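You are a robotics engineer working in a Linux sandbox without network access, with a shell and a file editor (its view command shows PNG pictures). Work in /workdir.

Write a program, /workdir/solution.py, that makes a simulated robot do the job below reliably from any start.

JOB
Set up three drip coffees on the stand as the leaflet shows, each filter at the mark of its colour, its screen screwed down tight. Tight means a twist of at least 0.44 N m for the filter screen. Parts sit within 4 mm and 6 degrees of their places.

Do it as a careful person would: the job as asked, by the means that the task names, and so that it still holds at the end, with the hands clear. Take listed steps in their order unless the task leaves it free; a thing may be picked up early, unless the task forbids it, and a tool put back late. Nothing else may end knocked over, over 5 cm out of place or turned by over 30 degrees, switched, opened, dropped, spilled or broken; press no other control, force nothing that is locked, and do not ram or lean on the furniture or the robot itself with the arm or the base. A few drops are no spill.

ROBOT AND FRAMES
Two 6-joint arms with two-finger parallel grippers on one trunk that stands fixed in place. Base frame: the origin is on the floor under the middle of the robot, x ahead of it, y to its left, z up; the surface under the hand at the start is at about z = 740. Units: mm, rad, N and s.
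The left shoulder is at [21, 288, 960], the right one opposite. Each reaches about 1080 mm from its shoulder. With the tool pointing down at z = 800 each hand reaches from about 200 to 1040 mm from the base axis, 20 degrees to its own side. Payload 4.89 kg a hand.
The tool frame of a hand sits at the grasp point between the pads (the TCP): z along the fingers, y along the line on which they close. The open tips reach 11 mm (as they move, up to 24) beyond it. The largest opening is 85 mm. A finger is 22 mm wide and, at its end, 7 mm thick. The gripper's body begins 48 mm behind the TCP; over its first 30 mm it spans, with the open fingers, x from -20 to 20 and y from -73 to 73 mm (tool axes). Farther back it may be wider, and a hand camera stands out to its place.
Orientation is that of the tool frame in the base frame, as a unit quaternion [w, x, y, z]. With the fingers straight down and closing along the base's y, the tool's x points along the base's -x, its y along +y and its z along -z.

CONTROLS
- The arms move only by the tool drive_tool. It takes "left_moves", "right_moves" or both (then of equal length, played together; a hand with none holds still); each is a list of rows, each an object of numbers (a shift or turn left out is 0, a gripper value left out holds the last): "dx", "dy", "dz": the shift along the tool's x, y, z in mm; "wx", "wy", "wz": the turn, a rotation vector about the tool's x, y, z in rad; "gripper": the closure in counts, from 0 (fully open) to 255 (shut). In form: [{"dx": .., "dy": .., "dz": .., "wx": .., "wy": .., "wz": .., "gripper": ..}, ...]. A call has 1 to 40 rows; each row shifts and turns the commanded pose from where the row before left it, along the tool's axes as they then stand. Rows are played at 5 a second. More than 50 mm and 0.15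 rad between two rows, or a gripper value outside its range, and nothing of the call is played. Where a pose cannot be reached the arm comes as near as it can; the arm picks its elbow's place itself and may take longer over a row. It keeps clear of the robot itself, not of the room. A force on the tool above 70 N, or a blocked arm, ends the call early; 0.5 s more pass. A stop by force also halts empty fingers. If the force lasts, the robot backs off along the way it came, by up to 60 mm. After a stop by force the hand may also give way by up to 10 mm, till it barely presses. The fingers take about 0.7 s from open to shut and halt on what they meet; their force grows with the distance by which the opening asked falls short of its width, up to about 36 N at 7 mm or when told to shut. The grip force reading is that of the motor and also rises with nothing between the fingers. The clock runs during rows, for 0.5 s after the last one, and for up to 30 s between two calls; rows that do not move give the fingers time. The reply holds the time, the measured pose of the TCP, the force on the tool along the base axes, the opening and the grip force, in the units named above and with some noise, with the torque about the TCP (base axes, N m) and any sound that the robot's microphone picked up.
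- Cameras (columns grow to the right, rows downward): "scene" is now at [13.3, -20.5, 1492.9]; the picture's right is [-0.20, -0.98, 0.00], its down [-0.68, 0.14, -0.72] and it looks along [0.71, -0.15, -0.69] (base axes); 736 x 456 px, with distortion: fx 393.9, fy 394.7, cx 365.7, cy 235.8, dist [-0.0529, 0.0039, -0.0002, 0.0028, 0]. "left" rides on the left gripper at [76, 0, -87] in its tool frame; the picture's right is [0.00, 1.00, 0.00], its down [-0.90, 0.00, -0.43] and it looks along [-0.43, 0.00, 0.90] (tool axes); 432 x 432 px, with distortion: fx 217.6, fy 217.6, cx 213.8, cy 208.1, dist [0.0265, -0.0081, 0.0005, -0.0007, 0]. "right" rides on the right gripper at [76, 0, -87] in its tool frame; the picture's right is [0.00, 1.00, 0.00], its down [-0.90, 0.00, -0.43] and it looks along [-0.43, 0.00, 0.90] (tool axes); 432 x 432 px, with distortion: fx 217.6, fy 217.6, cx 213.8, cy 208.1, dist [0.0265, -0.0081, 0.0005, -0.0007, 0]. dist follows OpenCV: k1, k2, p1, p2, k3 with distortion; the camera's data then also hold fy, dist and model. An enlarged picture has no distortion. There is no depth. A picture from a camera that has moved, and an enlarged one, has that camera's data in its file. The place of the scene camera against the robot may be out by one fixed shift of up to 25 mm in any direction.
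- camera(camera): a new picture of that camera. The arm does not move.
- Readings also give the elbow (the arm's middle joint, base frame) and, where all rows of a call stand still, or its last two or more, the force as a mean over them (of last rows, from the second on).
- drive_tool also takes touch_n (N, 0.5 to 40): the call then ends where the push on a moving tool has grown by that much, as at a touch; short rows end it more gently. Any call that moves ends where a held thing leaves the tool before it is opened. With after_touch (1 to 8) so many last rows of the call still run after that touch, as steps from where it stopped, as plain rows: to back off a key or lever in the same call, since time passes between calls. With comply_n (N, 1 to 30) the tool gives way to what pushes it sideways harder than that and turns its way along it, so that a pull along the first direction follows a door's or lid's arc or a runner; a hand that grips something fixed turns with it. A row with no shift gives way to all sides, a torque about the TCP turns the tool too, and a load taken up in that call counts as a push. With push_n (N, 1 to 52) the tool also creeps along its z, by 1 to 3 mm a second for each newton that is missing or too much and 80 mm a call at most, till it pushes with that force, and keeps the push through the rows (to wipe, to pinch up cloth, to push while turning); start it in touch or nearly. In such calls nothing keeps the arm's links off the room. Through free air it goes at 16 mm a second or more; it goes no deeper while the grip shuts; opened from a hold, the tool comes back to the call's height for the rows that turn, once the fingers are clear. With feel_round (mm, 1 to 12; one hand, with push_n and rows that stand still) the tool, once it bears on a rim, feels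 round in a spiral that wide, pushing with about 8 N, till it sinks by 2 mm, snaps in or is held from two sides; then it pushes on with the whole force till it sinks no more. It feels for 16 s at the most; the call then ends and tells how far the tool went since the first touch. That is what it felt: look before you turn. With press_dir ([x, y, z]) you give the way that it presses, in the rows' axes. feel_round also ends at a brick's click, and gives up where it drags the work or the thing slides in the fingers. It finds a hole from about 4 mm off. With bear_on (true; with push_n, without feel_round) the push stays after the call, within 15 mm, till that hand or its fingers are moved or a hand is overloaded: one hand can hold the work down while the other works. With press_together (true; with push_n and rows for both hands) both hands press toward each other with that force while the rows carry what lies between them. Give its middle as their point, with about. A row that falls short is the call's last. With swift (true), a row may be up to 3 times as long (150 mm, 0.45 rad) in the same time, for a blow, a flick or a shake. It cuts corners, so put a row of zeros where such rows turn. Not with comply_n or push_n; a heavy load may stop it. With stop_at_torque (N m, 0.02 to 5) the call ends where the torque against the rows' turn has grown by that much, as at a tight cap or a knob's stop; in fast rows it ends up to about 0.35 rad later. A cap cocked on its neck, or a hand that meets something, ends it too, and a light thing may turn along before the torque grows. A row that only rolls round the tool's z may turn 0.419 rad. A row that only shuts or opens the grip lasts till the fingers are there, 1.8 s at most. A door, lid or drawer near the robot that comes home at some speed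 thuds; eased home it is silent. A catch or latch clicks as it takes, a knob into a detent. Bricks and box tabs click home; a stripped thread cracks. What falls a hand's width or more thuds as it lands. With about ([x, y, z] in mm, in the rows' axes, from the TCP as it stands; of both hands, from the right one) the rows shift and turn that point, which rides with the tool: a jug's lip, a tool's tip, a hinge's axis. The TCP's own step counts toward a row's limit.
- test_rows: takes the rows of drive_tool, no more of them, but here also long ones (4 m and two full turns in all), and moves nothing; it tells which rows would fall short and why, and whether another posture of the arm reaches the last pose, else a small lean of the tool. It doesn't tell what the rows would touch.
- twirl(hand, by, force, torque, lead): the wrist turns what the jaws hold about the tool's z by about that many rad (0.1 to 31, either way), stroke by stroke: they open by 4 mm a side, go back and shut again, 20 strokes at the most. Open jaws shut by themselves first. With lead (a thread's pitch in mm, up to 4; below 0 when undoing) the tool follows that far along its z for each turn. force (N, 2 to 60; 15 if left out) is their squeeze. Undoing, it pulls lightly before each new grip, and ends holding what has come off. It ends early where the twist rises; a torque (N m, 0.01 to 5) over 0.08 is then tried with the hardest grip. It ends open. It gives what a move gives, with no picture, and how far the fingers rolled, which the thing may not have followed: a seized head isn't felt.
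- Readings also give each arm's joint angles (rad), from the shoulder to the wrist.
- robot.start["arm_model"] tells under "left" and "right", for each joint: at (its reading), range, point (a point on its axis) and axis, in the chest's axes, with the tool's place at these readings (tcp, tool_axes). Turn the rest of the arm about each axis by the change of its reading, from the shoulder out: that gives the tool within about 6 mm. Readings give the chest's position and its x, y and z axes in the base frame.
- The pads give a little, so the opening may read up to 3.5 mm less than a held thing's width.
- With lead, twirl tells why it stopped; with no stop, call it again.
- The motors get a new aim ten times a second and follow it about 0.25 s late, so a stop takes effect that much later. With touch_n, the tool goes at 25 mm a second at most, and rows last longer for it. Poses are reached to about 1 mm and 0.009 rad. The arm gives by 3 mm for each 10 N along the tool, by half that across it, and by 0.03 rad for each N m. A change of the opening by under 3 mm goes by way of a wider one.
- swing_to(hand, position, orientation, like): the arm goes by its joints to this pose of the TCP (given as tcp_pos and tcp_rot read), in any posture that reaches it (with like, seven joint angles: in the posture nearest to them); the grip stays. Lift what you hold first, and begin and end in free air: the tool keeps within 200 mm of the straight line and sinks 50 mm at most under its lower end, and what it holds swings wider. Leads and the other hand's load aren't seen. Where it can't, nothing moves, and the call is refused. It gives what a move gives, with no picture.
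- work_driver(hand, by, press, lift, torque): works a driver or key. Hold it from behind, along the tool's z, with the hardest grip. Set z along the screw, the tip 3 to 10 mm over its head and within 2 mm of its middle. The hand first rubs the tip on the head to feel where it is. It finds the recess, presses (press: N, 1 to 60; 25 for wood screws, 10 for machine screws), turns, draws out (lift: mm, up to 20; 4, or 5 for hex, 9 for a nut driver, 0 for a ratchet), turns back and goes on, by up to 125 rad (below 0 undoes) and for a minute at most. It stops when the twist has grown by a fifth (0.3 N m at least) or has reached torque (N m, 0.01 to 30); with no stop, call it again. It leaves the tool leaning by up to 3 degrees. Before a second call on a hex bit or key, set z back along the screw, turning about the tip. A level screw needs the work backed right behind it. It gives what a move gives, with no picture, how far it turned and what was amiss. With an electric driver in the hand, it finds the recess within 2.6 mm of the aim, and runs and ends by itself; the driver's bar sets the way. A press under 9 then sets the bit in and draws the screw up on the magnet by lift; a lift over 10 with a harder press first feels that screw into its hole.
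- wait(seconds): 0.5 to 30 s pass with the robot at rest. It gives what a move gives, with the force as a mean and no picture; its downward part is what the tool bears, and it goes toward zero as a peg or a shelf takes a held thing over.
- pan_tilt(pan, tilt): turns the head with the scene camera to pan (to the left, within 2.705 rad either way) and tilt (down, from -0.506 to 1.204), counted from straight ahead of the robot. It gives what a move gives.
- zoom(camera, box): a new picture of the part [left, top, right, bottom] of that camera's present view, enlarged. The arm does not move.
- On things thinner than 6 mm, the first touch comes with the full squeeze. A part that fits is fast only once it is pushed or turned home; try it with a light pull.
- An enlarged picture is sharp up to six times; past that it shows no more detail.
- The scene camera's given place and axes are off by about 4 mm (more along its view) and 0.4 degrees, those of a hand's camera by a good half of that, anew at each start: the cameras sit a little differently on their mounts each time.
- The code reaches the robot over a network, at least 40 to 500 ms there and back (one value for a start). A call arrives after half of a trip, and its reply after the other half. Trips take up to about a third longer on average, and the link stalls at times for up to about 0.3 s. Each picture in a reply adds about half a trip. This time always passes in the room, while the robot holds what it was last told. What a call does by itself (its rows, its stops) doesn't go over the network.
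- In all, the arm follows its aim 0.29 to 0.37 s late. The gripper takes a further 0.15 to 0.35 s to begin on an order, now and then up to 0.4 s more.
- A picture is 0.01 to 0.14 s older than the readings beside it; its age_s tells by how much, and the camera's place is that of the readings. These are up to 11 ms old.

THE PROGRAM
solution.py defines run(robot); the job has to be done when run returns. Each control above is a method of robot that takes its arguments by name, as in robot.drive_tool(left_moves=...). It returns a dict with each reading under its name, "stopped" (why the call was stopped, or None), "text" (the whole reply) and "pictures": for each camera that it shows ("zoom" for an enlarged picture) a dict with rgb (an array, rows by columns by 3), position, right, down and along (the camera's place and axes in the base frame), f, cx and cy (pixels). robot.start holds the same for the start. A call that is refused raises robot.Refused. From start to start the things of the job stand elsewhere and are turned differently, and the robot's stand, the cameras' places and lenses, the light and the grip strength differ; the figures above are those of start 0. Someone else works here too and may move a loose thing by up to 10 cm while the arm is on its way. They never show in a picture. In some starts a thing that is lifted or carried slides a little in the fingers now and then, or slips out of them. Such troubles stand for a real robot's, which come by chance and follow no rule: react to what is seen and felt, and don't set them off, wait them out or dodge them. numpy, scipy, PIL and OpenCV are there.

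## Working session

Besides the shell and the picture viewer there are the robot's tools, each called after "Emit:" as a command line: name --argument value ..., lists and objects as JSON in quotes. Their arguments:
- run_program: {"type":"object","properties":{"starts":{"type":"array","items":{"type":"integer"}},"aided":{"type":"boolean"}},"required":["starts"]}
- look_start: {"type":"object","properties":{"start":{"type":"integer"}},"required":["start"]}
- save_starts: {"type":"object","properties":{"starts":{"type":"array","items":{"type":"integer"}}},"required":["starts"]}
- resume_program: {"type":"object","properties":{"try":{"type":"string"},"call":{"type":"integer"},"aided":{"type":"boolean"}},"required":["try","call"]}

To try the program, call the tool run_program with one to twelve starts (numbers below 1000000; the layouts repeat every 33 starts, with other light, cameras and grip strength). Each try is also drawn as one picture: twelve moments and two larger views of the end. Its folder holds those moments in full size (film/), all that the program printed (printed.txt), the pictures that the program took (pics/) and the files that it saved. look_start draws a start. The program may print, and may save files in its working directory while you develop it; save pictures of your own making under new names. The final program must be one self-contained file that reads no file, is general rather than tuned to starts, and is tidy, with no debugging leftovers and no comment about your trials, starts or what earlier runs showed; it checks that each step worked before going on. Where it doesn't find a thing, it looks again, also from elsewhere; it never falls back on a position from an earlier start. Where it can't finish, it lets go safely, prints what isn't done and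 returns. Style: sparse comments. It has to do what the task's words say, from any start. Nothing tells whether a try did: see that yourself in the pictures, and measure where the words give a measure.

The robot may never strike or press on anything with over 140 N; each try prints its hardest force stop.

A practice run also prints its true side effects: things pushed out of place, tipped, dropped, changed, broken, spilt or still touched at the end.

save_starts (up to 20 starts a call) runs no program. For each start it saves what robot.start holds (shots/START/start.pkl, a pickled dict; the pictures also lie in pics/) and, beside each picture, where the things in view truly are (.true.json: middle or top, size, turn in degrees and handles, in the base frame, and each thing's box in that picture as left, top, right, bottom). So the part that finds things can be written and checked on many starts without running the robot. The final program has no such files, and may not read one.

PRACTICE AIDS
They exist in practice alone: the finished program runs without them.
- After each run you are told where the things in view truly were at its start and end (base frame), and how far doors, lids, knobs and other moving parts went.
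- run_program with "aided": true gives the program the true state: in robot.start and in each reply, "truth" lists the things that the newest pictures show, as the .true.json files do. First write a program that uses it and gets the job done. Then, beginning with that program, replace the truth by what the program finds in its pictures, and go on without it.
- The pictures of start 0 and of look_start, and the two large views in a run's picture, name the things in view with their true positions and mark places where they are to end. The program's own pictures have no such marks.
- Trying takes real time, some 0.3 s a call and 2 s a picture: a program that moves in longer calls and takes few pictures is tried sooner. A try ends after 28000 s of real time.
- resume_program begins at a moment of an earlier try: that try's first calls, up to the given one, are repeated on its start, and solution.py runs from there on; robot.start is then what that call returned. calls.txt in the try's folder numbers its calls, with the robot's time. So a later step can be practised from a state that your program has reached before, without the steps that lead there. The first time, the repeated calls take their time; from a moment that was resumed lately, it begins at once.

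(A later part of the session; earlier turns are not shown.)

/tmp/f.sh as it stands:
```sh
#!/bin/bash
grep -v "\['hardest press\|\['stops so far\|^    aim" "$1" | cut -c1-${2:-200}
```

Emit:
run_program --starts '[3,4,5,6,8,9,11,13,33,35,40,43]' --aided true

```text
start 3: the program ran to its end; ended at 1124 s after 676 calls; force stops 0; side effects: none; picture: runs/025_start3/film.png
truly, at the start (base frame, mm): coffee stand middle [825.0, -70.0, 752.0], turned -90.0 degrees; milk glass middle [1020.0, 222.0, 776.0], turned 105.0 degrees; red drip saucer middle [739.0, 136.0, 757.0], turned -174.0 degrees; red filter cup middle [650.0, -318.0, 765.0], turned -58.0 degrees; red filter lid middle [707.0, -411.0, 766.0], turned 77.0 degrees; milk glass middle [858.0, 272.0, 784.0], turned -179.0 degrees; gold drip saucer middle [727.0, 353.0, 757.0], turned 59.0 degrees; gold filter cup middle [692.0, -116.0, 765.0], turned 0.0 degrees; gold filter lid middle [689.0, -591.0, 758.0], turned 6.0 degrees; milk glass middle [940.0, -12.0, 776.0], turned 172.0 degrees; blue drip saucer middle [940.0, 436.0, 752.0], turned -91.0 degrees; blue filter cup middle [970.0, -380.0, 765.0], turned 14.0 degrees; blue filter lid middle [687.0, 19.0, 758.0], turned -160.0 degrees; filter screen middle [809.0, -264.0, 769.0], turned -78.0 degrees; filter screen middle [892.0, -442.0, 769.0], turned -50.0 degrees; filter screen middle [741.0, -493.0, 769.0], turned -37.0 degrees
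truly, at the end (base frame, mm): coffee stand middle [825.0, -70.0, 752.0], turned -90.0 degrees; milk glass middle [833.0, -69.0, 788.0], turned 85.0 degrees; red drip saucer middle [833.0, 24.0, 827.0], turned -175.0 degrees; red filter cup middle [833.0, 24.0, 852.0], turned -29.0 degrees; red filter lid middle [833.0, 24.0, 889.0], turned 106.0 degrees; milk glass middle [834.0, -164.0, 788.0], turned 164.0 degrees; gold drip saucer middle [833.0, -70.0, 827.0], turned 43.0 degrees; gold filter cup middle [833.0, -69.0, 852.0], turned 0.0 degrees; gold filter lid middle [832.0, -70.0, 889.0], turned 50.0 degrees; milk glass middle [833.0, 23.0, 788.0], turned 170.0 degrees; blue drip saucer middle [833.0, -165.0, 827.0], turned -139.0 degrees; blue filter cup middle [832.0, -164.0, 852.0], turned 27.0 degrees; blue filter lid middle [833.0, -164.0, 889.0], turned -174.0 degrees; filter screen middle [833.0, -69.0, 866.0], turned -63.0 degrees
#676 twists {0: 0.65, 1: 0.63, 2: 0.6}
#676 cpu 116 s, real 2095 s, robot 1124 s, peak 202 MB

start 4: the program ran to its end; ended at 1304 s after 627 calls; force stops 0; side effects: none; picture: runs/025_start4/film.png
truly, at the start (base frame, mm): coffee stand middle [825.0, -120.0, 752.0], turned -90.0 degrees; milk glass middle [985.0, 354.0, 776.0], turned -68.0 degrees; red drip saucer middle [995.0, 231.0, 749.0], turned -112.0 degrees; red filter cup middle [936.0, -419.0, 773.0], turned 89.0 degrees; red filter lid middle [1043.0, -547.0, 758.0], turned -103.0 degrees; milk glass middle [942.0, -60.0, 776.0], turned -75.0 degrees; gold drip saucer middle [873.0, 183.0, 757.0], turned -90.0 degrees; gold filter cup middle [930.0, -213.0, 765.0], turned -105.0 degrees; gold filter lid middle [667.0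, -430.0, 759.0], turned -129.0 degrees; milk glass middle [680.0, -164.0, 776.0], turned 149.0 degrees; blue drip saucer middle [738.0, 209.0, 757.0], turned -37.0 degrees; blue filter cup middle [647.0, -557.0, 765.0], turned 23.0 degrees; blue filter lid middle [674.0, -330.0, 763.0], turned -111.0 degrees; filter screen middle [815.0, -330.0, 769.0], turned -90.0 degrees; filter screen middle [827.0, -436.0, 769.0], turned -111.0 degrees; filter screen middle [901.0, -636.0, 761.0], turned -142.0 degrees
truly, at the end (base frame, mm): coffee stand middle [825.0, -120.0, 752.0], turned -90.0 degrees; milk glass middle [834.0, -214.0, 788.0], turned -115.0 degrees; red drip saucer middle [834.0, -26.0, 827.0], turned -140.0 degrees; red filter cup middle [834.0, -26.0, 852.0], turned 119.0 degrees; red filter lid middle [833.0, -26.0, 889.0], turned -73.0 degrees; milk glass middle [833.0, -119.0, 788.0], turned -79.0 degrees; gold drip saucer middle [833.0, -120.0, 827.0], turned -111.0 degrees; gold filter cup middle [833.0, -121.0, 852.0], turned -140.0 degrees; gold filter lid middle [834.0, -120.0, 889.0], turned -99.0 degrees; milk glass middle [834.0, -25.0, 788.0], turned 145.0 degrees; blue drip saucer middle [833.0, -215.0, 827.0], turned -46.0 degrees; blue filter cup middle [834.0, -216.0, 852.0], turned 51.0 degrees; blue filter lid middle [834.0, -214.0, 889.0], turned -102.0 degrees; filter screen middle [833.0, -121.0, 866.0], turned -80.0 degrees; filter screen middle [834.0, -26.0, 866.0], turned -71.0 degrees
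#627 twists {0: 0.65, 1: 0.62, 2: 0.66}
#627 cpu 120 s, real 2399 s, robot 1304 s, peak 205 MB

start 5: the program ran to its end; ended at 1178 s after 719 calls; force stops 0; side effects: none; picture: runs/025_start5/film.png
truly, at the start (base frame, mm): coffee stand middle [796.0, -75.0, 752.0], turned 137.0 degrees; milk glass middle [757.0, 456.0, 776.0], turned -117.0 degrees; red drip saucer middle [815.0, 245.0, 757.0], turned -90.0 degrees; red filter cup middle [908.0, -489.0, 773.0], turned -96.0 degrees; red filter lid middle [815.0, -456.0, 766.0], turned -7.0 degrees; milk glass middle [899.0, 458.0, 776.0], turned -57.0 degrees; gold drip saucer middle [952.0, 274.0, 757.0], turned -120.0 degrees; gold filter cup middle [940.0, -297.0, 773.0], turned 102.0 degrees; gold filter lid middle [697.0, -331.0, 758.0], turned 68.0 degrees; milk glass middle [917.0, 162.0, 784.0], turned 125.0 degrees; blue drip saucer middle [704.0, 279.0, 750.0], turned -51.0 degrees; blue filter cup middle [707.0, -536.0, 765.0], turned 130.0 degrees; blue filter lid middle [1047.0, -377.0, 758.0], turned 7.0 degrees; filter screen middle [837.0, -314.0, 769.0], turned 162.0 degrees; filter screen middle [904.0, -397.0, 769.0], turned 141.0 degrees; filter screen middle [897.0, -573.0, 761.0], turned 109.0 degrees
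truly, at the end (base frame, mm): coffee stand middle [797.0, -135.0, 752.0], turned -178.0 degrees; milk glass middle [892.0, -139.0, 788.0], turned -149.0 degrees; red drip saucer middle [893.0, -140.0, 827.0], turned -125.0 degrees; red filter cup middle [893.0, -140.0, 852.0], turned -69.0 degrees; red filter lid middle [893.0, -140.0, 889.0], turned 7.0 degrees; milk glass middle [798.0, -143.0, 788.0], turned -106.0 degrees; gold drip saucer middle [799.0, -143.0, 827.0], turned -154.0 degrees; gold filter cup middle [800.0, -143.0, 852.0], turned 113.0 degrees; gold filter lid middle [800.0, -142.0, 889.0], turned 85.0 degrees; milk glass middle [703.0, -144.0, 788.0], turned 105.0 degrees; blue drip saucer middle [703.0, -145.0, 827.0], turned -55.0 degrees; blue filter cup middle [703.0, -145.0, 852.0], turned 154.0 degrees; blue filter lid middle [704.0, -145.0, 889.0], turned 30.0 degrees; filter screen middle [893.0, -140.0, 866.0], turned 174.0 degrees
#719 twists {0: 0.6, 1: 0.64, 2: 0.59}
#719 cpu 136 s, real 2219 s, robot 1178 s, peak 226 MB

start 6: the program ran to its end; ended at 1106 s after 638 calls; force stops 0; side effects: none; picture: runs/025_start6/film.png
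truly, at the start (base frame, mm): coffee stand middle [825.0, -70.0, 752.0], turned -90.0 degrees; milk glass middle [736.0, 340.0, 784.0], turned 147.0 degrees; red drip saucer middle [775.0, 147.0, 757.0], turned 32.0 degrees; red filter cup middle [869.0, -607.0, 765.0], turned 32.0 degrees; red filter lid middle [719.0, -80.0, 758.0], turned -105.0 degrees; milk glass middle [654.0, 210.0, 776.0], turned -44.0 degrees; gold drip saucer middle [1009.0, 242.0, 749.0], turned -105.0 degrees; gold filter cup middle [906.0, -254.0, 773.0], turned 169.0 degrees; gold filter lid middle [687.0, -610.0, 758.0], turned -51.0 degrees; milk glass middle [713.0, 9.0, 776.0], turned 170.0 degrees; blue drip saucer middle [944.0, 433.0, 752.0], turned -171.0 degrees; blue filter cup middle [937.0, -420.0, 773.0], turned -68.0 degrees; blue filter lid middle [679.0, -325.0, 764.0], turned -28.0 degrees; filter screen middle [762.0, -285.0, 769.0], turned -2.0 degrees; filter screen middle [801.0, -424.0, 769.0], turned 114.0 degrees; filter screen middle [815.0, -490.0, 769.0], turned -90.0 degrees
truly, at the end (base frame, mm): coffee stand middle [825.0, -70.0, 752.0], turned -90.0 degrees; milk glass middle [834.0, -164.0, 788.0], turned 116.0 degrees; red drip saucer middle [834.0, 24.0, 827.0], turned 32.0 degrees; red filter cup middle [834.0, 25.0, 852.0], turned 75.0 degrees; red filter lid middle [834.0, 24.0, 889.0], turned -90.0 degrees; milk glass middle [834.0, 23.0, 788.0], turned -60.0 degrees; gold drip saucer middle [833.0, -69.0, 827.0], turned -121.0 degrees; gold filter cup middle [834.0, -70.0, 852.0], turned -177.0 degrees; gold filter lid middle [834.0, -71.0, 889.0], turned -5.0 degrees; milk glass middle [834.0, -69.0, 788.0], turned 154.0 degrees;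 blue drip saucer middle [834.0, -165.0, 827.0], turned 145.0 degrees; blue filter cup middle [834.0, -166.0, 852.0], turned -52.0 degrees; blue filter lid middle [834.0, -164.0, 889.0], turned -12.0 degrees; filter screen middle [834.0, -70.0, 866.0], turned 14.0 degrees
#638 twists {0: 0.61, 1: 0.6, 2: 0.62}
#638 cpu 121 s, real 2116 s, robot 1106 s, peak 206 MB

start 8: the program ran to its end; ended at 1364 s after 749 calls; force stops 0; side effects: none; picture: runs/025_start8/film.png
truly, at the start (base frame, mm): coffee stand middle [825.0, -120.0, 752.0], turned -90.0 degrees; milk glass middle [780.0, 319.0, 784.0], turned -174.0 degrees; red drip saucer middle [741.0, 230.0, 757.0], turned -114.0 degrees; red filter cup middle [632.0, -571.0, 765.0], turned 150.0 degrees; red filter lid middle [823.0, -579.0, 766.0], turned 103.0 degrees; milk glass middle [953.0, 268.0, 782.0], turned -39.0 degrees; gold drip saucer middle [672.0, -186.0, 749.0], turned -63.0 degrees; gold filter cup middle [930.0, -359.0, 773.0], turned -171.0 degrees; gold filter lid middle [743.0, -547.0, 766.0], turned -92.0 degrees; milk glass middle [799.0, 104.0, 784.0], turned -153.0 degrees; blue drip saucer middle [670.0, 83.0, 753.0], turned 83.0 degrees; blue filter cup middle [974.0, -459.0, 770.0], turned 128.0 degrees; blue filter lid middle [736.0, -424.0, 766.0], turned -146.0 degrees; filter screen middle [849.0, -317.0, 769.0], turned 13.0 degrees; filter screen middle [846.0, -414.0, 769.0], turned -178.0 degrees; filter screen middle [897.0, -552.0, 769.0], turned -76.0 degrees
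truly, at the end (base frame, mm): coffee stand middle [825.0, -120.0, 752.0], turned -90.0 degrees; milk glass middle [834.0, -212.0, 788.0], turned 155.0 degrees; red drip saucer middle [833.0, -25.0, 827.0], turned -127.0 degrees; red filter cup middle [833.0, -26.0, 852.0], turned -165.0 degrees; red filter lid middle [833.0, -27.0, 889.0], turned 148.0 degrees; milk glass middle [833.0, -118.0, 788.0], turned -71.0 degrees; gold drip saucer middle [833.0, -119.0, 827.0], turned -85.0 degrees; gold filter cup middle [833.0, -120.0, 852.0], turned -163.0 degrees; gold filter lid middle [833.0, -120.0, 889.0], turned -62.0 degrees; milk glass middle [833.0, -24.0, 788.0], turned -168.0 degrees; blue drip saucer middle [834.0, -213.0, 827.0], turned 23.0 degrees; blue filter cup middle [833.0, -214.0, 852.0], turned 144.0 degrees; blue filter lid middle [833.0, -215.0, 889.0], turned -132.0 degrees; filter screen middle [833.0, -120.0, 866.0], turned 22.0 degrees; filter screen middle [833.0, -26.0, 866.0], turned -140.0 degrees
#163 Trouble: the fingers missed the gold saucer
#749 twists {0: 0.66, 1: 0.59, 2: 0.57}
#749 cpu 142 s, real 2545 s, robot 1364 s, peak 262 MB

start 9: the program ran to its end; ended at 1463 s after 751 calls; force stops 0; side effects: none; picture: runs/025_start9/film.png
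truly, at the start (base frame, mm): coffee stand middle [875.0, -70.0, 752.0], turned -90.0 degrees; milk glass middle [967.0, 367.0, 784.0], turned 121.0 degrees; red drip saucer middle [815.0, 245.0, 757.0], turned -90.0 degrees; red filter cup middle [692.0, -319.0, 765.0], turned -86.0 degrees; red filter lid middle [740.0, -164.0, 758.0], turned 12.0 degrees; milk glass middle [935.0, 127.0, 784.0], turned 167.0 degrees; gold drip saucer middle [699.0, 148.0, 749.0], turned -67.0 degrees; gold filter cup middle [682.0, -477.0, 765.0], turned 163.0 degrees; gold filter lid middle [790.0, -418.0, 766.0], turned -20.0 degrees; milk glass middle [1015.0, 272.0, 776.0], turned -68.0 degrees; blue drip saucer middle [815.0, 350.0, 757.0], turned -90.0 degrees; blue filter cup middle [951.0, -385.0, 773.0], turned -90.0 degrees; blue filter lid middle [736.0, 12.0, 758.0], turned 122.0 degrees; filter screen middle [865.0, -280.0, 769.0], turned -90.0 degrees; filter screen middle [774.0, -339.0, 769.0], turned -79.0 degrees; filter screen middle [915.0, -478.0, 769.0], turned 119.0 degrees
truly, at the end (base frame, mm): coffee stand middle [846.0, -71.0, 752.0], turned -90.0 degrees; milk glass middle [854.0, 23.0, 788.0], turned 120.0 degrees; red drip saucer middle [854.0, 22.0, 827.0], turned -59.0 degrees; red filter cup middle [853.0, 22.0, 852.0], turned -73.0 degrees; red filter lid middle [853.0, 23.0, 889.0], turned 12.0 degrees; milk glass middle [853.0, -164.0, 788.0], turned 152.0 degrees; gold drip saucer middle [855.0, -72.0, 827.0], turned -97.0 degrees; gold filter cup middle [855.0, -71.0, 852.0], turned -167.0 degrees; gold filter lid middle [854.0, -71.0, 889.0], turned 11.0 degrees; milk glass middle [855.0, -72.0, 788.0], turned -99.0 degrees;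 blue drip saucer middle [852.0, -164.0, 827.0], turned -119.0 degrees; blue filter cup middle [852.0, -163.0, 852.0], turned -75.0 degrees; blue filter lid middle [852.0, -164.0, 889.0], turned 107.0 degrees; filter screen middle [855.0, -71.0, 866.0], turned -76.0 degrees; filter screen middle [853.0, 22.0, 866.0], turned -56.0 degrees
#552 Trouble: the fingers missed the red lid
#751 twists {0: 0.61, 1: 0.66, 2: 0.6}
#751 cpu 134 s, real 2546 s, robot 1463 s, peak 265 MB

start 11: the program ran to its end; ended at 1640 s after 875 calls; force stops 0; side effects: none; picture: runs/025_start11/film.png
truly, at the start (base frame, mm): coffee stand middle [825.0, -120.0, 752.0], turned -90.0 degrees; milk glass middle [968.0, 198.0, 780.0], turned 115.0 degrees; red drip saucer middle [813.0, 185.0, 757.0], turned 86.0 degrees; red filter cup middle [1011.0, -435.0, 765.0], turned 167.0 degrees; red filter lid middle [666.0, -109.0, 758.0], turned 100.0 degrees; milk glass middle [786.0, 404.0, 776.0], turned 147.0 degrees; gold drip saucer middle [936.0, 319.0, 757.0], turned 128.0 degrees; gold filter cup middle [925.0, -350.0, 773.0], turned -3.0 degrees; gold filter lid middle [910.0, -445.0, 766.0], turned 97.0 degrees; milk glass middle [742.0, 64.0, 784.0], turned -100.0 degrees; blue drip saucer middle [685.0, 314.0, 756.0], turned 92.0 degrees; blue filter cup middle [675.0, -411.0, 770.0], turned -45.0 degrees; blue filter lid middle [650.0, -511.0, 758.0], turned 69.0 degrees; filter screen middle [808.0, -353.0, 769.0], turned 24.0 degrees; filter screen middle [793.0, -448.0, 769.0], turned -47.0 degrees; filter screen middle [763.0, -529.0, 769.0], turned 71.0 degrees
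truly, at the end (base frame, mm): coffee stand middle [825.0, -119.0, 752.0], turned -90.0 degrees; milk glass middle [834.0, -118.0, 788.0], turned 85.0 degrees; red drip saucer middle [834.0, -26.0, 827.0], turned 71.0 degrees; red filter cup middle [834.0, -27.0, 852.0], turned -164.0 degrees; red filter lid middle [834.0, -27.0, 889.0], turned 113.0 degrees; milk glass middle [833.0, -212.0, 788.0], turned 100.0 degrees; gold drip saucer middle [835.0, -119.0, 827.0], turned 98.0 degrees; gold filter cup middle [835.0, -120.0, 852.0], turned 11.0 degrees; gold filter lid middle [834.0, -119.0, 889.0], turned 127.0 degrees; milk glass middle [834.0, -25.0, 788.0], turned -117.0 degrees; blue drip saucer middle [834.0, -213.0, 827.0], turned 12.0 degrees; blue filter cup middle [834.0, -214.0, 852.0], turned -25.0 degrees; blue filter lid middle [834.0, -214.0, 889.0], turned 98.0 degrees; filter screen middle [834.0, -214.0, 866.0], turned 43.0 degrees; filter screen middle [834.0, -27.0, 866.0], turned -10.0 degrees
#241 Trouble: the fingers missed the red cup
#875 twists {0: 0.61, 1: 0.59, 2: 0.68}
#875 cpu 140 s, real 2878 s, robot 1640 s, peak 250 MB

start 13: the program ran to its end; ended at 1615 s after 747 calls; force stops 0; side effects: none; picture: runs/025_start13/film.png
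truly, at the start (base frame, mm): coffee stand middle [784.0, -104.0, 752.0], turned -13.0 degrees; milk glass middle [936.0, 306.0, 784.0], turned -69.0 degrees; red drip saucer middle [725.0, 416.0, 749.0], turned 98.0 degrees; red filter cup middle [835.0, -242.0, 765.0], turned 68.0 degrees; red filter lid middle [1078.0, -510.0, 758.0], turned -178.0 degrees; milk glass middle [961.0, 147.0, 780.0], turned -49.0 degrees; gold drip saucer middle [694.0, 103.0, 757.0], turned -119.0 degrees; gold filter cup middle [901.0, -330.0, 773.0], turned -90.0 degrees; gold filter lid middle [904.0, -480.0, 766.0], turned -70.0 degrees; milk glass middle [832.0, 85.0, 784.0], turned -124.0 degrees; blue drip saucer middle [813.0, 284.0, 757.0], turned 14.0 degrees; blue filter cup middle [645.0, -339.0, 765.0], turned -83.0 degrees; blue filter lid middle [632.0, -452.0, 758.0], turned 132.0 degrees; filter screen middle [730.0, -314.0, 769.0], turned 66.0 degrees; filter screen middle [795.0, -426.0, 769.0], turned 178.0 degrees; filter screen middle [828.0, -508.0, 769.0], turned 100.0 degrees
truly, at the end (base frame, mm): coffee stand middle [776.0, -112.0, 752.0], turned 4.0 degrees; milk glass middle [870.0, -96.0, 788.0], turned -100.0 degrees; red drip saucer middle [681.0, -110.0, 827.0], turned 52.0 degrees; red filter cup middle [681.0, -111.0, 852.0], turned 82.0 degrees; red filter lid middle [679.0, -111.0, 889.0], turned -147.0 degrees; milk glass middle [682.0, -110.0, 788.0], turned -79.0 degrees; gold drip saucer middle [776.0, -103.0, 827.0], turned -121.0 degrees; gold filter cup middle [776.0, -104.0, 852.0], turned -76.0 degrees; gold filter lid middle [775.0, -105.0, 889.0], turned -41.0 degrees; milk glass middle [776.0, -103.0, 788.0], turned -140.0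 degrees; blue drip saucer middle [869.0, -97.0, 827.0], turned -1.0 degrees; blue filter cup middle [869.0, -96.0, 852.0], turned -69.0 degrees; blue filter lid middle [869.0, -97.0, 889.0], turned 163.0 degrees; filter screen middle [869.0, -96.0, 866.0], turned 81.0 degrees
#747 twists {2: 0.66, 1: 0.63, 0: 0.66}
#747 cpu 137 s, real 2697 s, robot 1615 s, peak 228 MB

start 33: the program ran to its end; ended at 1269 s after 681 calls; force stops 0; side effects: none; picture: runs/025_start33/film.png
truly, at the start (base frame, mm): coffee stand middle [817.0, -193.0, 752.0], turned 0.0 degrees; milk glass middle [957.0, 295.0, 781.0], turned 177.0 degrees; red drip saucer middle [673.0, 214.0, 756.0], turned -101.0 degrees; red filter cup middle [997.0, -469.0, 765.0], turned -100.0 degrees; red filter lid middle [633.0, -302.0, 758.0], turned 63.0 degrees; milk glass middle [920.0, 199.0, 784.0], turned -130.0 degrees; gold drip saucer middle [693.0, -26.0, 749.0], turned 126.0 degrees; gold filter cup middle [1090.0, -517.0, 765.0], turned -63.0 degrees; gold filter lid middle [852.0, -412.0, 766.0], turned 165.0 degrees; milk glass middle [908.0, 98.0, 784.0], turned 109.0 degrees; blue drip saucer middle [775.0, 103.0, 757.0], turned -171.0 degrees; blue filter cup middle [949.0, -348.0, 772.0], turned -90.0 degrees; blue filter lid middle [906.0, -66.0, 758.0], turned 36.0 degrees; filter screen middle [754.0, -365.0, 769.0], turned -166.0 degrees; filter screen middle [818.0, -501.0, 769.0], turned -89.0 degrees; bamboo board middle [803.0, 198.0, 746.0], turned -96.0 degrees
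truly, at the end (base frame, mm): coffee stand middle [807.0, -184.0, 752.0], turned 9.0 degrees; milk glass middle [713.0, -189.0, 788.0], turned 144.0 degrees; red drip saucer middle [712.0, -190.0, 827.0], turned -120.0 degrees; red filter cup middle [712.0, -190.0, 852.0], turned -88.0 degrees; red filter lid middle [713.0, -190.0, 889.0], turned 85.0 degrees; milk glass middle [899.0, -161.0, 788.0], turned -162.0 degrees; gold drip saucer middle [804.0, -174.0, 827.0], turned 109.0 degrees; gold filter cup middle [803.0, -174.0, 852.0], turned -35.0 degrees; gold filter lid middle [804.0, -174.0, 889.0], turned 179.0 degrees; milk glass middle [805.0, -175.0, 788.0], turned 73.0 degrees; blue drip saucer middle [899.0, -162.0, 827.0], turned 174.0 degrees; blue filter cup middle [898.0, -161.0, 852.0], turned -69.0 degrees; blue filter lid middle [898.0, -161.0, 889.0], turned 35.0 degrees; filter screen middle [898.0, -161.0, 866.0], turned -152.0 degrees
#681 twists {2: 0.65, 1: 0.63, 0: 0.65}
#681 cpu 123 s, real 2295 s, robot 1269 s, peak 227 MB

start 35: the program ran to its end; ended at 1269 s after 787 calls; force stops 0; side effects: none; picture: runs/025_start35/film.png
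truly, at the start (base frame, mm): coffee stand middle [825.0, -170.0, 752.0], turned -90.0 degrees; milk glass middle [896.0, 45.0, 784.0], turned 120.0 degrees; red drip saucer middle [654.0, 115.0, 750.0], turned -101.0 degrees; red filter cup middle [1054.0, -660.0, 765.0], turned -1.0 degrees; red filter lid middle [637.0, -512.0, 758.0], turned 38.0 degrees; milk glass middle [1052.0, 185.0, 776.0], turned -151.0 degrees; gold drip saucer middle [793.0, 139.0, 757.0], turned -71.0 degrees; gold filter cup middle [693.0, -95.0, 765.0], turned -103.0 degrees; gold filter lid middle [1014.0, -451.0, 758.0], turned -21.0 degrees; milk glass middle [671.0, 255.0, 780.0], turned 163.0 degrees; blue drip saucer middle [915.0, 333.0, 752.0], turned 12.0 degrees; blue filter cup middle [665.0, -628.0, 769.0], turned -135.0 degrees; blue filter lid middle [693.0, -357.0, 766.0], turned -77.0 degrees; filter screen middle [889.0, -350.0, 769.0], turned 154.0 degrees; filter screen middle [799.0, -521.0, 769.0], turned -170.0 degrees; filter screen middle [791.0, -596.0, 769.0], turned -85.0 degrees
truly, at the end (base frame, mm): coffee stand middle [817.0, -169.0, 752.0], turned -90.0 degrees; milk glass middle [826.0, -74.0, 788.0], turned 120.0 degrees; red drip saucer middle [826.0, -74.0, 827.0], turned -132.0 degrees; red filter cup middle [826.0, -75.0, 852.0], turned 58.0 degrees; red filter lid middle [826.0, -75.0, 889.0], turned 69.0 degrees; milk glass middle [826.0, -263.0, 788.0], turned 173.0 degrees; gold drip saucer middle [824.0, -168.0, 827.0], turned -86.0 degrees; gold filter cup middle [826.0, -168.0, 852.0], turned -118.0 degrees; gold filter lid middle [825.0, -168.0, 889.0], turned -5.0 degrees; milk glass middle [825.0, -168.0, 788.0], turned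 134.0 degrees; blue drip saucer middle [826.0, -263.0, 827.0], turned -87.0 degrees; blue filter cup middle [825.0, -264.0, 852.0], turned -111.0 degrees; blue filter lid middle [825.0, -265.0, 889.0], turned -61.0 degrees; filter screen middle [825.0, -264.0, 866.0], turned 147.0 degrees
#787 twists {0: 0.61, 1: 0.58, 2: 0.55}
#787 cpu 119 s, real 2364 s, robot 1269 s, peak 225 MB

start 40: the program ran to its end; ended at 1522 s after 805 calls; force stops 0; side effects: none; picture: runs/025_start40/film.png
truly, at the start (base frame, mm): coffee stand middle [875.0, -70.0, 752.0], turned -90.0 degrees; milk glass middle [853.0, 136.0, 784.0], turned -115.0 degrees; red drip saucer middle [957.0, 164.0, 757.0], turned -109.0 degrees; red filter cup middle [1055.0, -509.0, 765.0], turned 136.0 degrees; red filter lid middle [960.0, -461.0, 766.0], turned -81.0 degrees; milk glass middle [968.0, 449.0, 776.0], turned 175.0 degrees; gold drip saucer middle [712.0, 135.0, 750.0], turned -10.0 degrees; gold filter cup middle [894.0, -349.0, 773.0], turned -176.0 degrees; gold filter lid middle [728.0, -289.0, 763.0], turned 179.0 degrees; milk glass middle [748.0, -102.0, 776.0], turned -62.0 degrees; blue drip saucer middle [714.0, 357.0, 750.0], turned -10.0 degrees; blue filter cup middle [1055.0, -390.0, 765.0], turned 95.0 degrees; blue filter lid middle [745.0, -370.0, 766.0], turned -80.0 degrees; filter screen middle [856.0, -253.0, 769.0], turned 73.0 degrees; filter screen middle [873.0, -426.0, 769.0], turned 78.0 degrees; filter screen middle [696.0, -464.0, 761.0], turned 54.0 degrees
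truly, at the end (base frame, mm): coffee stand middle [846.0, -70.0, 752.0], turned -90.0 degrees; milk glass middle [854.0, -70.0, 788.0], turned -139.0 degrees; red drip saucer middle [856.0, 23.0, 827.0], turned -125.0 degrees; red filter cup middle [856.0, 23.0, 852.0], turned -179.0 degrees; red filter lid middle [857.0, 23.0, 889.0], turned -50.0 degrees; milk glass middle [853.0, -164.0, 788.0], turned 114.0 degrees; gold drip saucer middle [855.0, -71.0, 827.0], turned -61.0 degrees; gold filter cup middle [856.0, -72.0, 852.0], turned -166.0 degrees; gold filter lid middle [857.0, -71.0, 889.0], turned -166.0 degrees; milk glass middle [855.0, 23.0, 788.0], turned -32.0 degrees; blue drip saucer middle [854.0, -166.0, 827.0], turned -45.0 degrees; blue filter cup middle [854.0, -166.0, 852.0], turned 115.0 degrees; blue filter lid middle [853.0, -165.0, 889.0], turned -63.0 degrees; filter screen middle [854.0, -166.0, 866.0], turned 73.0 degrees
#137 Trouble: the left hand was stopped
#805 twists {0: 0.61, 1: 0.59, 2: 0.57}
#805 cpu 178 s, real 2767 s, robot 1522 s, peak 252 MB

start 43: the program ran to its end; ended at 2402 s after 905 calls; force stops 0; side effects: ca lid gold on the floor; picture: runs/025_start43/film.png
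truly, at the start (base frame, mm): coffee stand middle [860.0, -46.0, 752.0], turned -165.0 degrees; milk glass middle [939.0, 331.0, 784.0], turned -90.0 degrees; red drip saucer middle [820.0, 225.0, 757.0], turned -90.0 degrees; red filter cup middle [1008.0, -513.0, 770.0], turned 79.0 degrees; red filter lid middle [699.0, -327.0, 758.0], turned 87.0 degrees; milk glass middle [993.0, 253.0, 784.0], turned 18.0 degrees; gold drip saucer middle [722.0, 327.0, 750.0], turned -172.0 degrees; gold filter cup middle [855.0, -287.0, 773.0], turned 10.0 degrees; gold filter lid middle [725.0, -502.0, 763.0], turned 88.0 degrees; milk glass middle [819.0, 104.0, 784.0], turned -86.0 degrees; blue drip saucer middle [957.0, 451.0, 749.0], turned 13.0 degrees; blue filter cup middle [1004.0, -370.0, 770.0], turned 156.0 degrees; blue filter lid middle [719.0, -205.0, 761.0], turned 37.0 degrees; filter screen middle [874.0, -178.0, 761.0], turned -169.0 degrees; filter screen middle [865.0, -385.0, 769.0], turned -90.0 degrees; filter screen middle [879.0, -514.0, 769.0], turned -96.0 degrees
truly, at the end (base frame, mm): coffee stand middle [780.0, -86.0, 752.0], turned -174.0 degrees; milk glass middle [688.0, -102.0, 788.0], turned -123.0 degrees; red drip saucer middle [874.0, -84.0, 827.0], turned -92.0 degrees; red filter cup middle [873.0, -85.0, 852.0], turned 107.0 degrees; red filter lid middle [873.0, -84.0, 889.0], turned 102.0 degrees; milk glass middle [874.0, -84.0, 788.0], turned 2.0 degrees; gold drip saucer middle [781.0, -94.0, 827.0], turned 41.0 degrees; gold filter cup middle [781.0, -94.0, 852.0], turned 25.0 degrees; gold filter lid middle [793.0, -424.0, 18.0], turned 48.0 degrees; milk glass middle [781.0, -93.0, 788.0], turned -105.0 degrees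; blue drip saucer middle [687.0, -103.0, 827.0], turned -21.0 degrees; blue filter cup middle [687.0, -104.0, 852.0], turned -178.0 degrees; blue filter lid middle [688.0, -103.0, 889.0], turned 51.0 degrees; filter screen middle [687.0, -104.0, 866.0], turned -158.0 degrees; filter screen middle [781.0, -94.0, 866.0], turned -59.0 degrees
#603 Trouble: the gold lid slipped out
#672 Trouble: a lid is missing
#710 Trouble: a lid is missing
#748 Trouble: a lid is missing
#786 Trouble: a lid is missing
#823 Trouble: a lid is missing
#862 Trouble: a lid is missing
#904 Trouble: a lid is missing
#904 Giving up.
#905 Not done at well 2: lid
#905 twists {0: 0.61, 1: 0.62, 2: 0.58}
#905 cpu 568 s, real 3728 s, robot 2401 s, peak 284 MB
```

```bash
cd /workdir && cp solution.py run025.py; rm -rf src_025; cp -r src src_025; f=runs/025_start43/log.txt; n=$(grep -n "slipped out" $f | head -1 | cut -d: -f1); bash /tmp/f.sh $f 260 | grep -n "" | awk -F: '1' | sed -n "/PICK gold lid/,+45p" | head -90; grep -n "^ *\(59[0-9]\|60[0-5]\)\b" runs/025_start43/calls.txt | cut -c1-250
```

```text
338: 1312/2388 #595 PICK gold lid [ 723. -503.  762.] right head 75 lean 0 
339:  #599 refine LOOSE gold lid 0.83 [ 725.1 -503.6  761.9] moved [ 0.2 -0.6 -0.5] tilt 13.4 truth d=[ 0.1 -1.6 -1.1] tilt 14
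340:  #599 refine LEVEL gold lid 0.42 [ 728.9 -504.9  759. ] moved [ 3.8 -1.2 -3. ] tilt 0.2 truth d=[ 3.9 -2.9 -4. ] tilt 14
341:    #601 feel right False short [-0.8 -0.1  0. ] F [-0.2, 0.6, 0.3]
342:    close right 18 True 17.5
343:Trouble: the gold lid slipped out
344:    #604 ['heard: thud, thud, thud']
345:  #611 locate scene lid gold from [ 933. -116.  763.] 0.30 ([934.0, -115.8, 763.0], 'tilt 5') truth d=[  61.   -31.8 -126. ] tilt 0
346:  #612 locate scene lid gold from [827. -91. 780.] 0.37 ([852.0, -88.4, 782.3], 'tilt 113') truth d=[ -21.    -4.4 -106.7] tilt 0
347:  #613 locate scene lid gold from [713. -77. 908.] 0.32 ([691.1, -75.7, 914.0], 'tilt 112') truth d=[-181.9    8.3   25. ] tilt 0
348: 1337/2469 #613 stand [779.02 -86.61   3.24] ['red', 'gold', 'blue'] table [658.61 -70.68   0.  ] leaflet [1084.03, -59.6, 0.22] boards [[872.51, 225.29, 0.01], [865.18, -385.31, 0.0]] missing [('lid', 'gold')] mount [-8.5  6.5  1. ]
349:  truth [('gold filter lid', [793.0, -424.0, 18.0], 0)]
350:  loose [('blue lid', [717.0, -205.0, 763.0], 7)]
351: 1337/2469 #613 SEARCH
352:  #620 locate right lid gold from [775. -53. 779.] 0.32 ([788.6, -54.9, 782.6], 'tilt 138') truth d=[ -84.4   29.1 -106.4] tilt 0
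353:  #621 locate right lid gold from [823. -87. 778.] 0.37 ([817.0, -90.1, 782.5], 'tilt 138') truth d=[ -56.    -6.1 -106.5] tilt 0
354:  #622 locate right lid gold from [855. -25. 782.] 0.30 ([858.6, -13.9, 765.9], 'tilt 127') truth d=[ -14.4   70.1 -123.1] tilt 0
355:  #623 locate right lid gold from [860. -14. 765.] 0.18 ([832.5, -4.9, 766.1], 'tilt 149') truth d=[ -40.5   79.1 -122.9] tilt 0
356:  #624 locate right lid gold from [833.  -5. 766.] 0.11 ([831.4, -6.7, 767.6], 'tilt 154') truth d=[ -41.6   77.3 -121.4] tilt 0
357:  #628 locate left lid gold from [ 783. -158.  766.] 0.35 ([787.2, -168.0, 769.1], 'tilt 116') truth d=[68.2 37.   8.1] tilt 8
358:  #629 locate left lid gold from [746. -27. 763.] 0.29 ([770.1, -24.6, 764.0], 'tilt 120') truth d=[-102.9   59.4 -125. ] tilt 0
359:  #630 locate left lid gold from [771. -38. 768.] 0.28 ([770.4, -25.1, 763.1], 'tilt 119') truth d=[-102.6   58.9 -125.9] tilt 0
360: 1467/2596 #640 REVIEW
361:  #643 refine STANDING red lid 0.80 [873.3 -84.8 889.3] moved [-0.1 -0.2  0.3] tilt 0.4 truth d=[ 0.3 -0.8  0.3] tilt 0
362:  #643 refine LOOSE red lid 0.80 [873.4 -84.6 889.6] moved [0.  0.  0.6] tilt 0.7 truth d=[ 0.4 -0.6  0.6] tilt 0
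363: 1480/2606 #643 stand [779.02 -86.61   3.24] ['red', 'gold', 'blue'] table [658.61 -70.68   0.  ] leaflet [1084.03, -59.6, 0.22] boards [[872.51, 225.29, 0.01], [865.18, -385.31, 0.0]] missing [('lid', 'gold')] mount [-8.5  6.5  1. ]
364:  truth [('gold filter lid', [793.0, -424.0, 18.0], 0)]
365:  loose [('blue lid', [719.0, -206.0, 763.0], 7)]
366: 1480/2606 #643 carry blue lid cost 3.4 2
367: 1480/2606 #643 PICK blue lid [ 719. -206.  763.] right head 315 lean 0 
368:  #646 refine LOOSE blue lid 0.79 [ 718.8 -205.5  761.1] moved [-0.4  0.1 -0.6] tilt 8.6 truth d=[-0.2 -0.5  0.1] tilt 8
369:  #646 refine LEVEL blue lid 0.47 [ 719.6 -205.6  760.2] moved [ 0.9 -0.1 -0.8] tilt 1.6 truth d=[ 0.6 -0.6 -0.8] tilt 8
370:    #648 feel right False short [-0.2 -0.2  0.7] F [-0.7, 0.3, 0.3]
371:    close right 18 True 17.7
372: 1500/2624 #650 PLACE blue lid [ 686.  -103.6  889. ] 2 head 330
373:  #652 refine HELD blue lid 0.62 [646.7 -81.  945.3] moved [-0.3 -0.8  0.4] tilt 1.0 truth d=[-0.3 -1.   0.3] tilt 1
374:    held [ 0.   0.8 30.8] [ -0.9   0.4 -57.3] open 17.7
375:  #653 refine STANDING cup 0.90 [ 685.9 -104.   852.1] moved [-0.2 -0.4  0.1] tilt 0.3 truth d=[-1.1 -0.   0.1] tilt 0
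376:  #653 refine LOOSE cup 0.90 [ 685.8 -104.   852.1] moved [-0.2 -0.4  0.1] tilt 0.3 truth d=[-1.2 -0.   0.1] tilt 0
377:  #655 refine HELD blue lid 0.60 [ 685.2 -104.8  920.1] moved [-0.3  0.6  0.1] tilt 0.8 truth d=[-0.8 -0.8  0.1] tilt 1
378:    held [-0.5  0.4 30.8] [ -0.7   0.4 -57.3] open 17.7
379:    #662 feel right False short [ 0.9 -0.1  1.3] F [-0.7, 0.2, -0.8]
380:    #664 feel right True short [0.  0.2 5.8] F [-0.8, -0.4, 1.3]
381:  #672 refine STANDING blue lid 0.75 [ 686.8 -103.4  888.9] moved [ 1.   0.6 -0.1] tilt 0.3 truth d=[-1.2 -0.4 -0.1] tilt 0
382:  #672 refine LOOSE blue lid 0.77 [ 686.7 -103.4  888.6] moved [ 0.9  0.6 -0.4] tilt 1.1 truth d=[-1.3 -0.4 -0.4] tilt 0
383:Trouble: a lid is missing
590:590 1303.6 s drive_tool
591:591 1305.1 s drive_tool
592:592 1307.9 s drive_tool
593:593 1309.6 s drive_tool
594:594 1311.7 s drive_tool
595:595 1312.2 s zoom
596:596 1315.1 s drive_tool
597:597 1318.9 s drive_tool
598:598 1319.3 s zoom
599:599 1320.3 s zoom
600:600 1323.0 s drive_tool
601:601 1325.1 s drive_tool
602:602 1326.8 s drive_tool
603:603 1328.8 s drive_tool
604:604 1330.7 s drive_tool
605:605 1335.2 s drive_tool
```

```bash
cd /workdir && python dev/off.py runs/025*/log.txt | tail -40
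```

```text
025_start11 0 true [-0.4  0.0] [ 0.6  1.0] [-0.4  0.0] [-0.4 -1.0] [ 0.6 -1.0] | [ 0.4  1.2  0.4  1.1  1.2]
025_start11 1 true [-0.1 -0.1] [-0.1  0.9] [ 1.9 -1.1] [ 1.9 -0.1] [ 0.9  0.9] | [ 0.1  0.9  2.2  1.9  1.3]
025_start11 2 true [ 0.6  1.0] [-0.4 -0.0] [ 0.6 -0.0] [ 0.6 -0.0] [ 0.6 -0.0] | [ 1.2  0.4  0.6  0.6  0.6]
025_start13 0 true [ 1.4 -0.8] [ 1.4  0.2] [ 1.4  0.2] [ 0.4  0.2] [-1.6  0.2] | [ 1.6  1.4  1.4  0.4  1.6]
025_start13 1 true [ 0.5 -0.1] [ 0.5 -1.1] [ 1.5 -1.1] [ 1.5 -0.1] [ 0.5 -1.1] | [ 0.5  1.2  1.9  1.5  1.2]
025_start13 2 true [ 0.9  0.0] [ 0.9  0.0] [-0.1  1.0] [ 0.9  0.0] [ 0.9  0.0] | [ 0.9  0.9  1.0  0.9  0.9]
025_start3 0 true [-0.5 -1.0] [-1.5  0.0] [-1.5  1.0] [-0.5  1.0] [-0.5  0.0] | [ 1.1  1.5  1.8  1.1  0.5]
025_start3 1 true [ 0.0  0.0] [-1.0  0.0] [ 0.0  1.0] [ 0.0  1.0] [-1.0  0.0] | [ 0.0  1.0  1.0  1.0  1.0]
025_start3 2 true [ 0.7 -1.0] [-1.3 -1.0] [-1.3  0.0] [-0.3  0.0] [-0.3  0.0] | [ 1.2  1.6  1.3  0.3  0.3]
025_start33 0 true [-0.9  0.4] [-0.9  0.4] [-0.9  1.4] [-0.9  0.4] [ 0.1  1.4] | [ 1.0  1.0  1.7  1.0  1.4]
025_start33 1 true [ 0.4  1.1] [-0.6  1.1] [-1.6  2.1] [-2.6  2.1] [-1.6  2.1] | [ 1.2  1.3  2.6  3.3  2.6]
025_start33 2 true [-0.4 -1.2] [-0.4 -0.2] [-0.4  0.8] [-0.4 -0.2] [-0.4 -0.2] | [ 1.3  0.4  0.9  0.4  0.4]
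025_start35 0 true [ 0.6 -1.0] [ 0.6 -1.0] [ 0.6 -1.0] [ 1.6  0.0] [ 1.6  0.0] | [ 1.2  1.2  1.2  1.6  1.6]
025_start35 1 true [ 1.1  0.1] [ 1.1  0.1] [ 1.1  1.1] [ 1.1  1.1] [ 1.1  1.1] | [ 1.1  1.1  1.6  1.6  1.6]
025_start35 2 true [ 0.3  0.0] [-0.7  0.0] [ 1.3 -1.0] [ 2.3 -2.0] [ 1.3 -2.0] | [ 0.3  0.7  1.6  3.0  2.4]
025_start4 0 true [ 0.1  0.1] [ 0.1  0.1] [ 1.1  1.1] [ 1.1  1.1] [ 0.1  0.1] | [ 0.1  0.1  1.6  1.6  0.1]
025_start4 1 true [ 0.0  1.0] [ 1.0  1.0] [-1.0  1.0] [ 0.0 -1.0] [ 1.0  0.0] | [ 1.0  1.4  1.4  1.0  1.0]
025_start4 2 true [ 0.0  0.1] [ 0.0  1.1] [ 0.0 -0.9] [ 1.0 -1.9] [ 1.0  0.1] | [ 0.1  1.1  0.9  2.1  1.0]
025_start40 0 true [-0.8  1.1] [ 0.2  0.1] [ 0.2  0.1] [ 1.2 -0.9] [ 2.2  0.1] | [ 1.4  0.2  0.2  1.5  2.2]
025_start40 1 true [-1.0  0.0] [-1.0  0.0] [ 0.0 -1.0] [ 2.0 -1.0] [ 3.0  0.0] | [ 1.0  1.0  1.0  2.2  3.0]
025_start40 2 true [-0.1  0.1] [ 0.9  0.1] [-0.1 -0.9] [ 0.9 -0.9] [-0.1  0.1] | [ 0.1  0.9  0.9  1.3  0.1]
025_start43 0 true [-0.4 -0.1] [-1.4 -0.1] [-0.4  0.9] [-0.4  0.9] [-0.4  1.9] | [ 0.4  1.4  1.0  1.0  1.9]
025_start43 2 true [ 0.8  0.0] [ 1.8  0.0] [ 0.8  1.0] [ 0.8  0.0] [ 1.8  1.0] | [ 0.8  1.8  1.3  0.8  2.1]
025_start5 0 true [-0.1  0.6] [-0.1 -0.4] [-0.1  0.6] [ 1.9  0.6] [ 1.9  1.6] | [ 0.6  0.4  0.6  2.0  2.5]
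025_start5 1 true [-0.2  0.0] [-0.2  1.0] [ 1.8  0.0] [ 2.8  1.0] [ 2.8  2.0] | [ 0.2  1.0  1.8  3.0  3.4]
025_start5 2 true [-0.2  0.4] [-0.2 -0.6] [ 0.8  0.4] [ 0.8  2.4] [ 0.8  1.4] | [ 0.4  0.6  0.9  2.5  1.6]
025_start6 0 true [-0.6 -0.0] [-0.6 -0.0] [ 1.4 -0.0] [ 1.4  1.0] [ 1.4 -0.0] | [ 0.6  0.6  1.4  1.7  1.4]
025_start6 1 true [-0.1  1.0] [-0.1  0.0] [-0.1 -1.0] [ 0.9 -1.0] [ 0.9 -1.0] | [ 1.0  0.1  1.0  1.3  1.3]
025_start6 2 true [-0.4  0.0] [-0.4  0.0] [ 0.6 -2.0] [ 0.6 -2.0] [ 0.6  0.0] | [ 0.4  0.4  2.1  2.1  0.6]
025_start8 0 true [ 0.2 -1.0] [-0.8  0.0] [ 0.2  1.0] [-0.8  1.0] [ 0.2 -1.0] | [ 1.0  0.8  1.0  1.3  1.0]
025_start8 1 true [ 0.0  0.0] [-1.0 -1.0] [ 0.0  0.0] [-1.0  0.0] [ 0.0  0.0] | [ 0.0  1.4  0.0  1.0  0.0]
025_start8 2 true [-0.3  1.0] [ 0.7  0.0] [ 0.7 -1.0] [-0.3 -1.0] [-0.3 -1.0] | [ 1.0  0.7  1.2  1.0  1.0]
025_start9 0 true [-0.3 -0.0] [-1.3 -0.0] [-1.3 -0.0] [-1.3 -1.0] [-1.3 -0.0] | [ 0.3  1.3  1.3  1.6  1.3]
025_start9 1 true [-0.1 -1.0] [-1.1 -1.0] [-0.1 -0.0] [ 1.9 -1.0] [-0.1 -0.0] | [ 1.0  1.5  0.1  2.1  0.1]
025_start9 2 true [ 0.0 -0.0] [-1.0 -0.0] [-1.0  1.0] [-2.0  2.0] [-2.0  1.0] | [ 0.0  1.0  1.4  2.8  2.2]
rms true [ 0.8  1.1  1.3  1.7  1.6] max [ 1.6  1.8  2.6  3.3  3.4] steps [ 1.0  1.4  1.2  1.2]
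rms est [ 0.7  0.9  1.1  2.0  1.5] max [ 1.6  1.7  2.4  4.6  4.0] steps [ 0.9  1.2  1.4  1.2]
```

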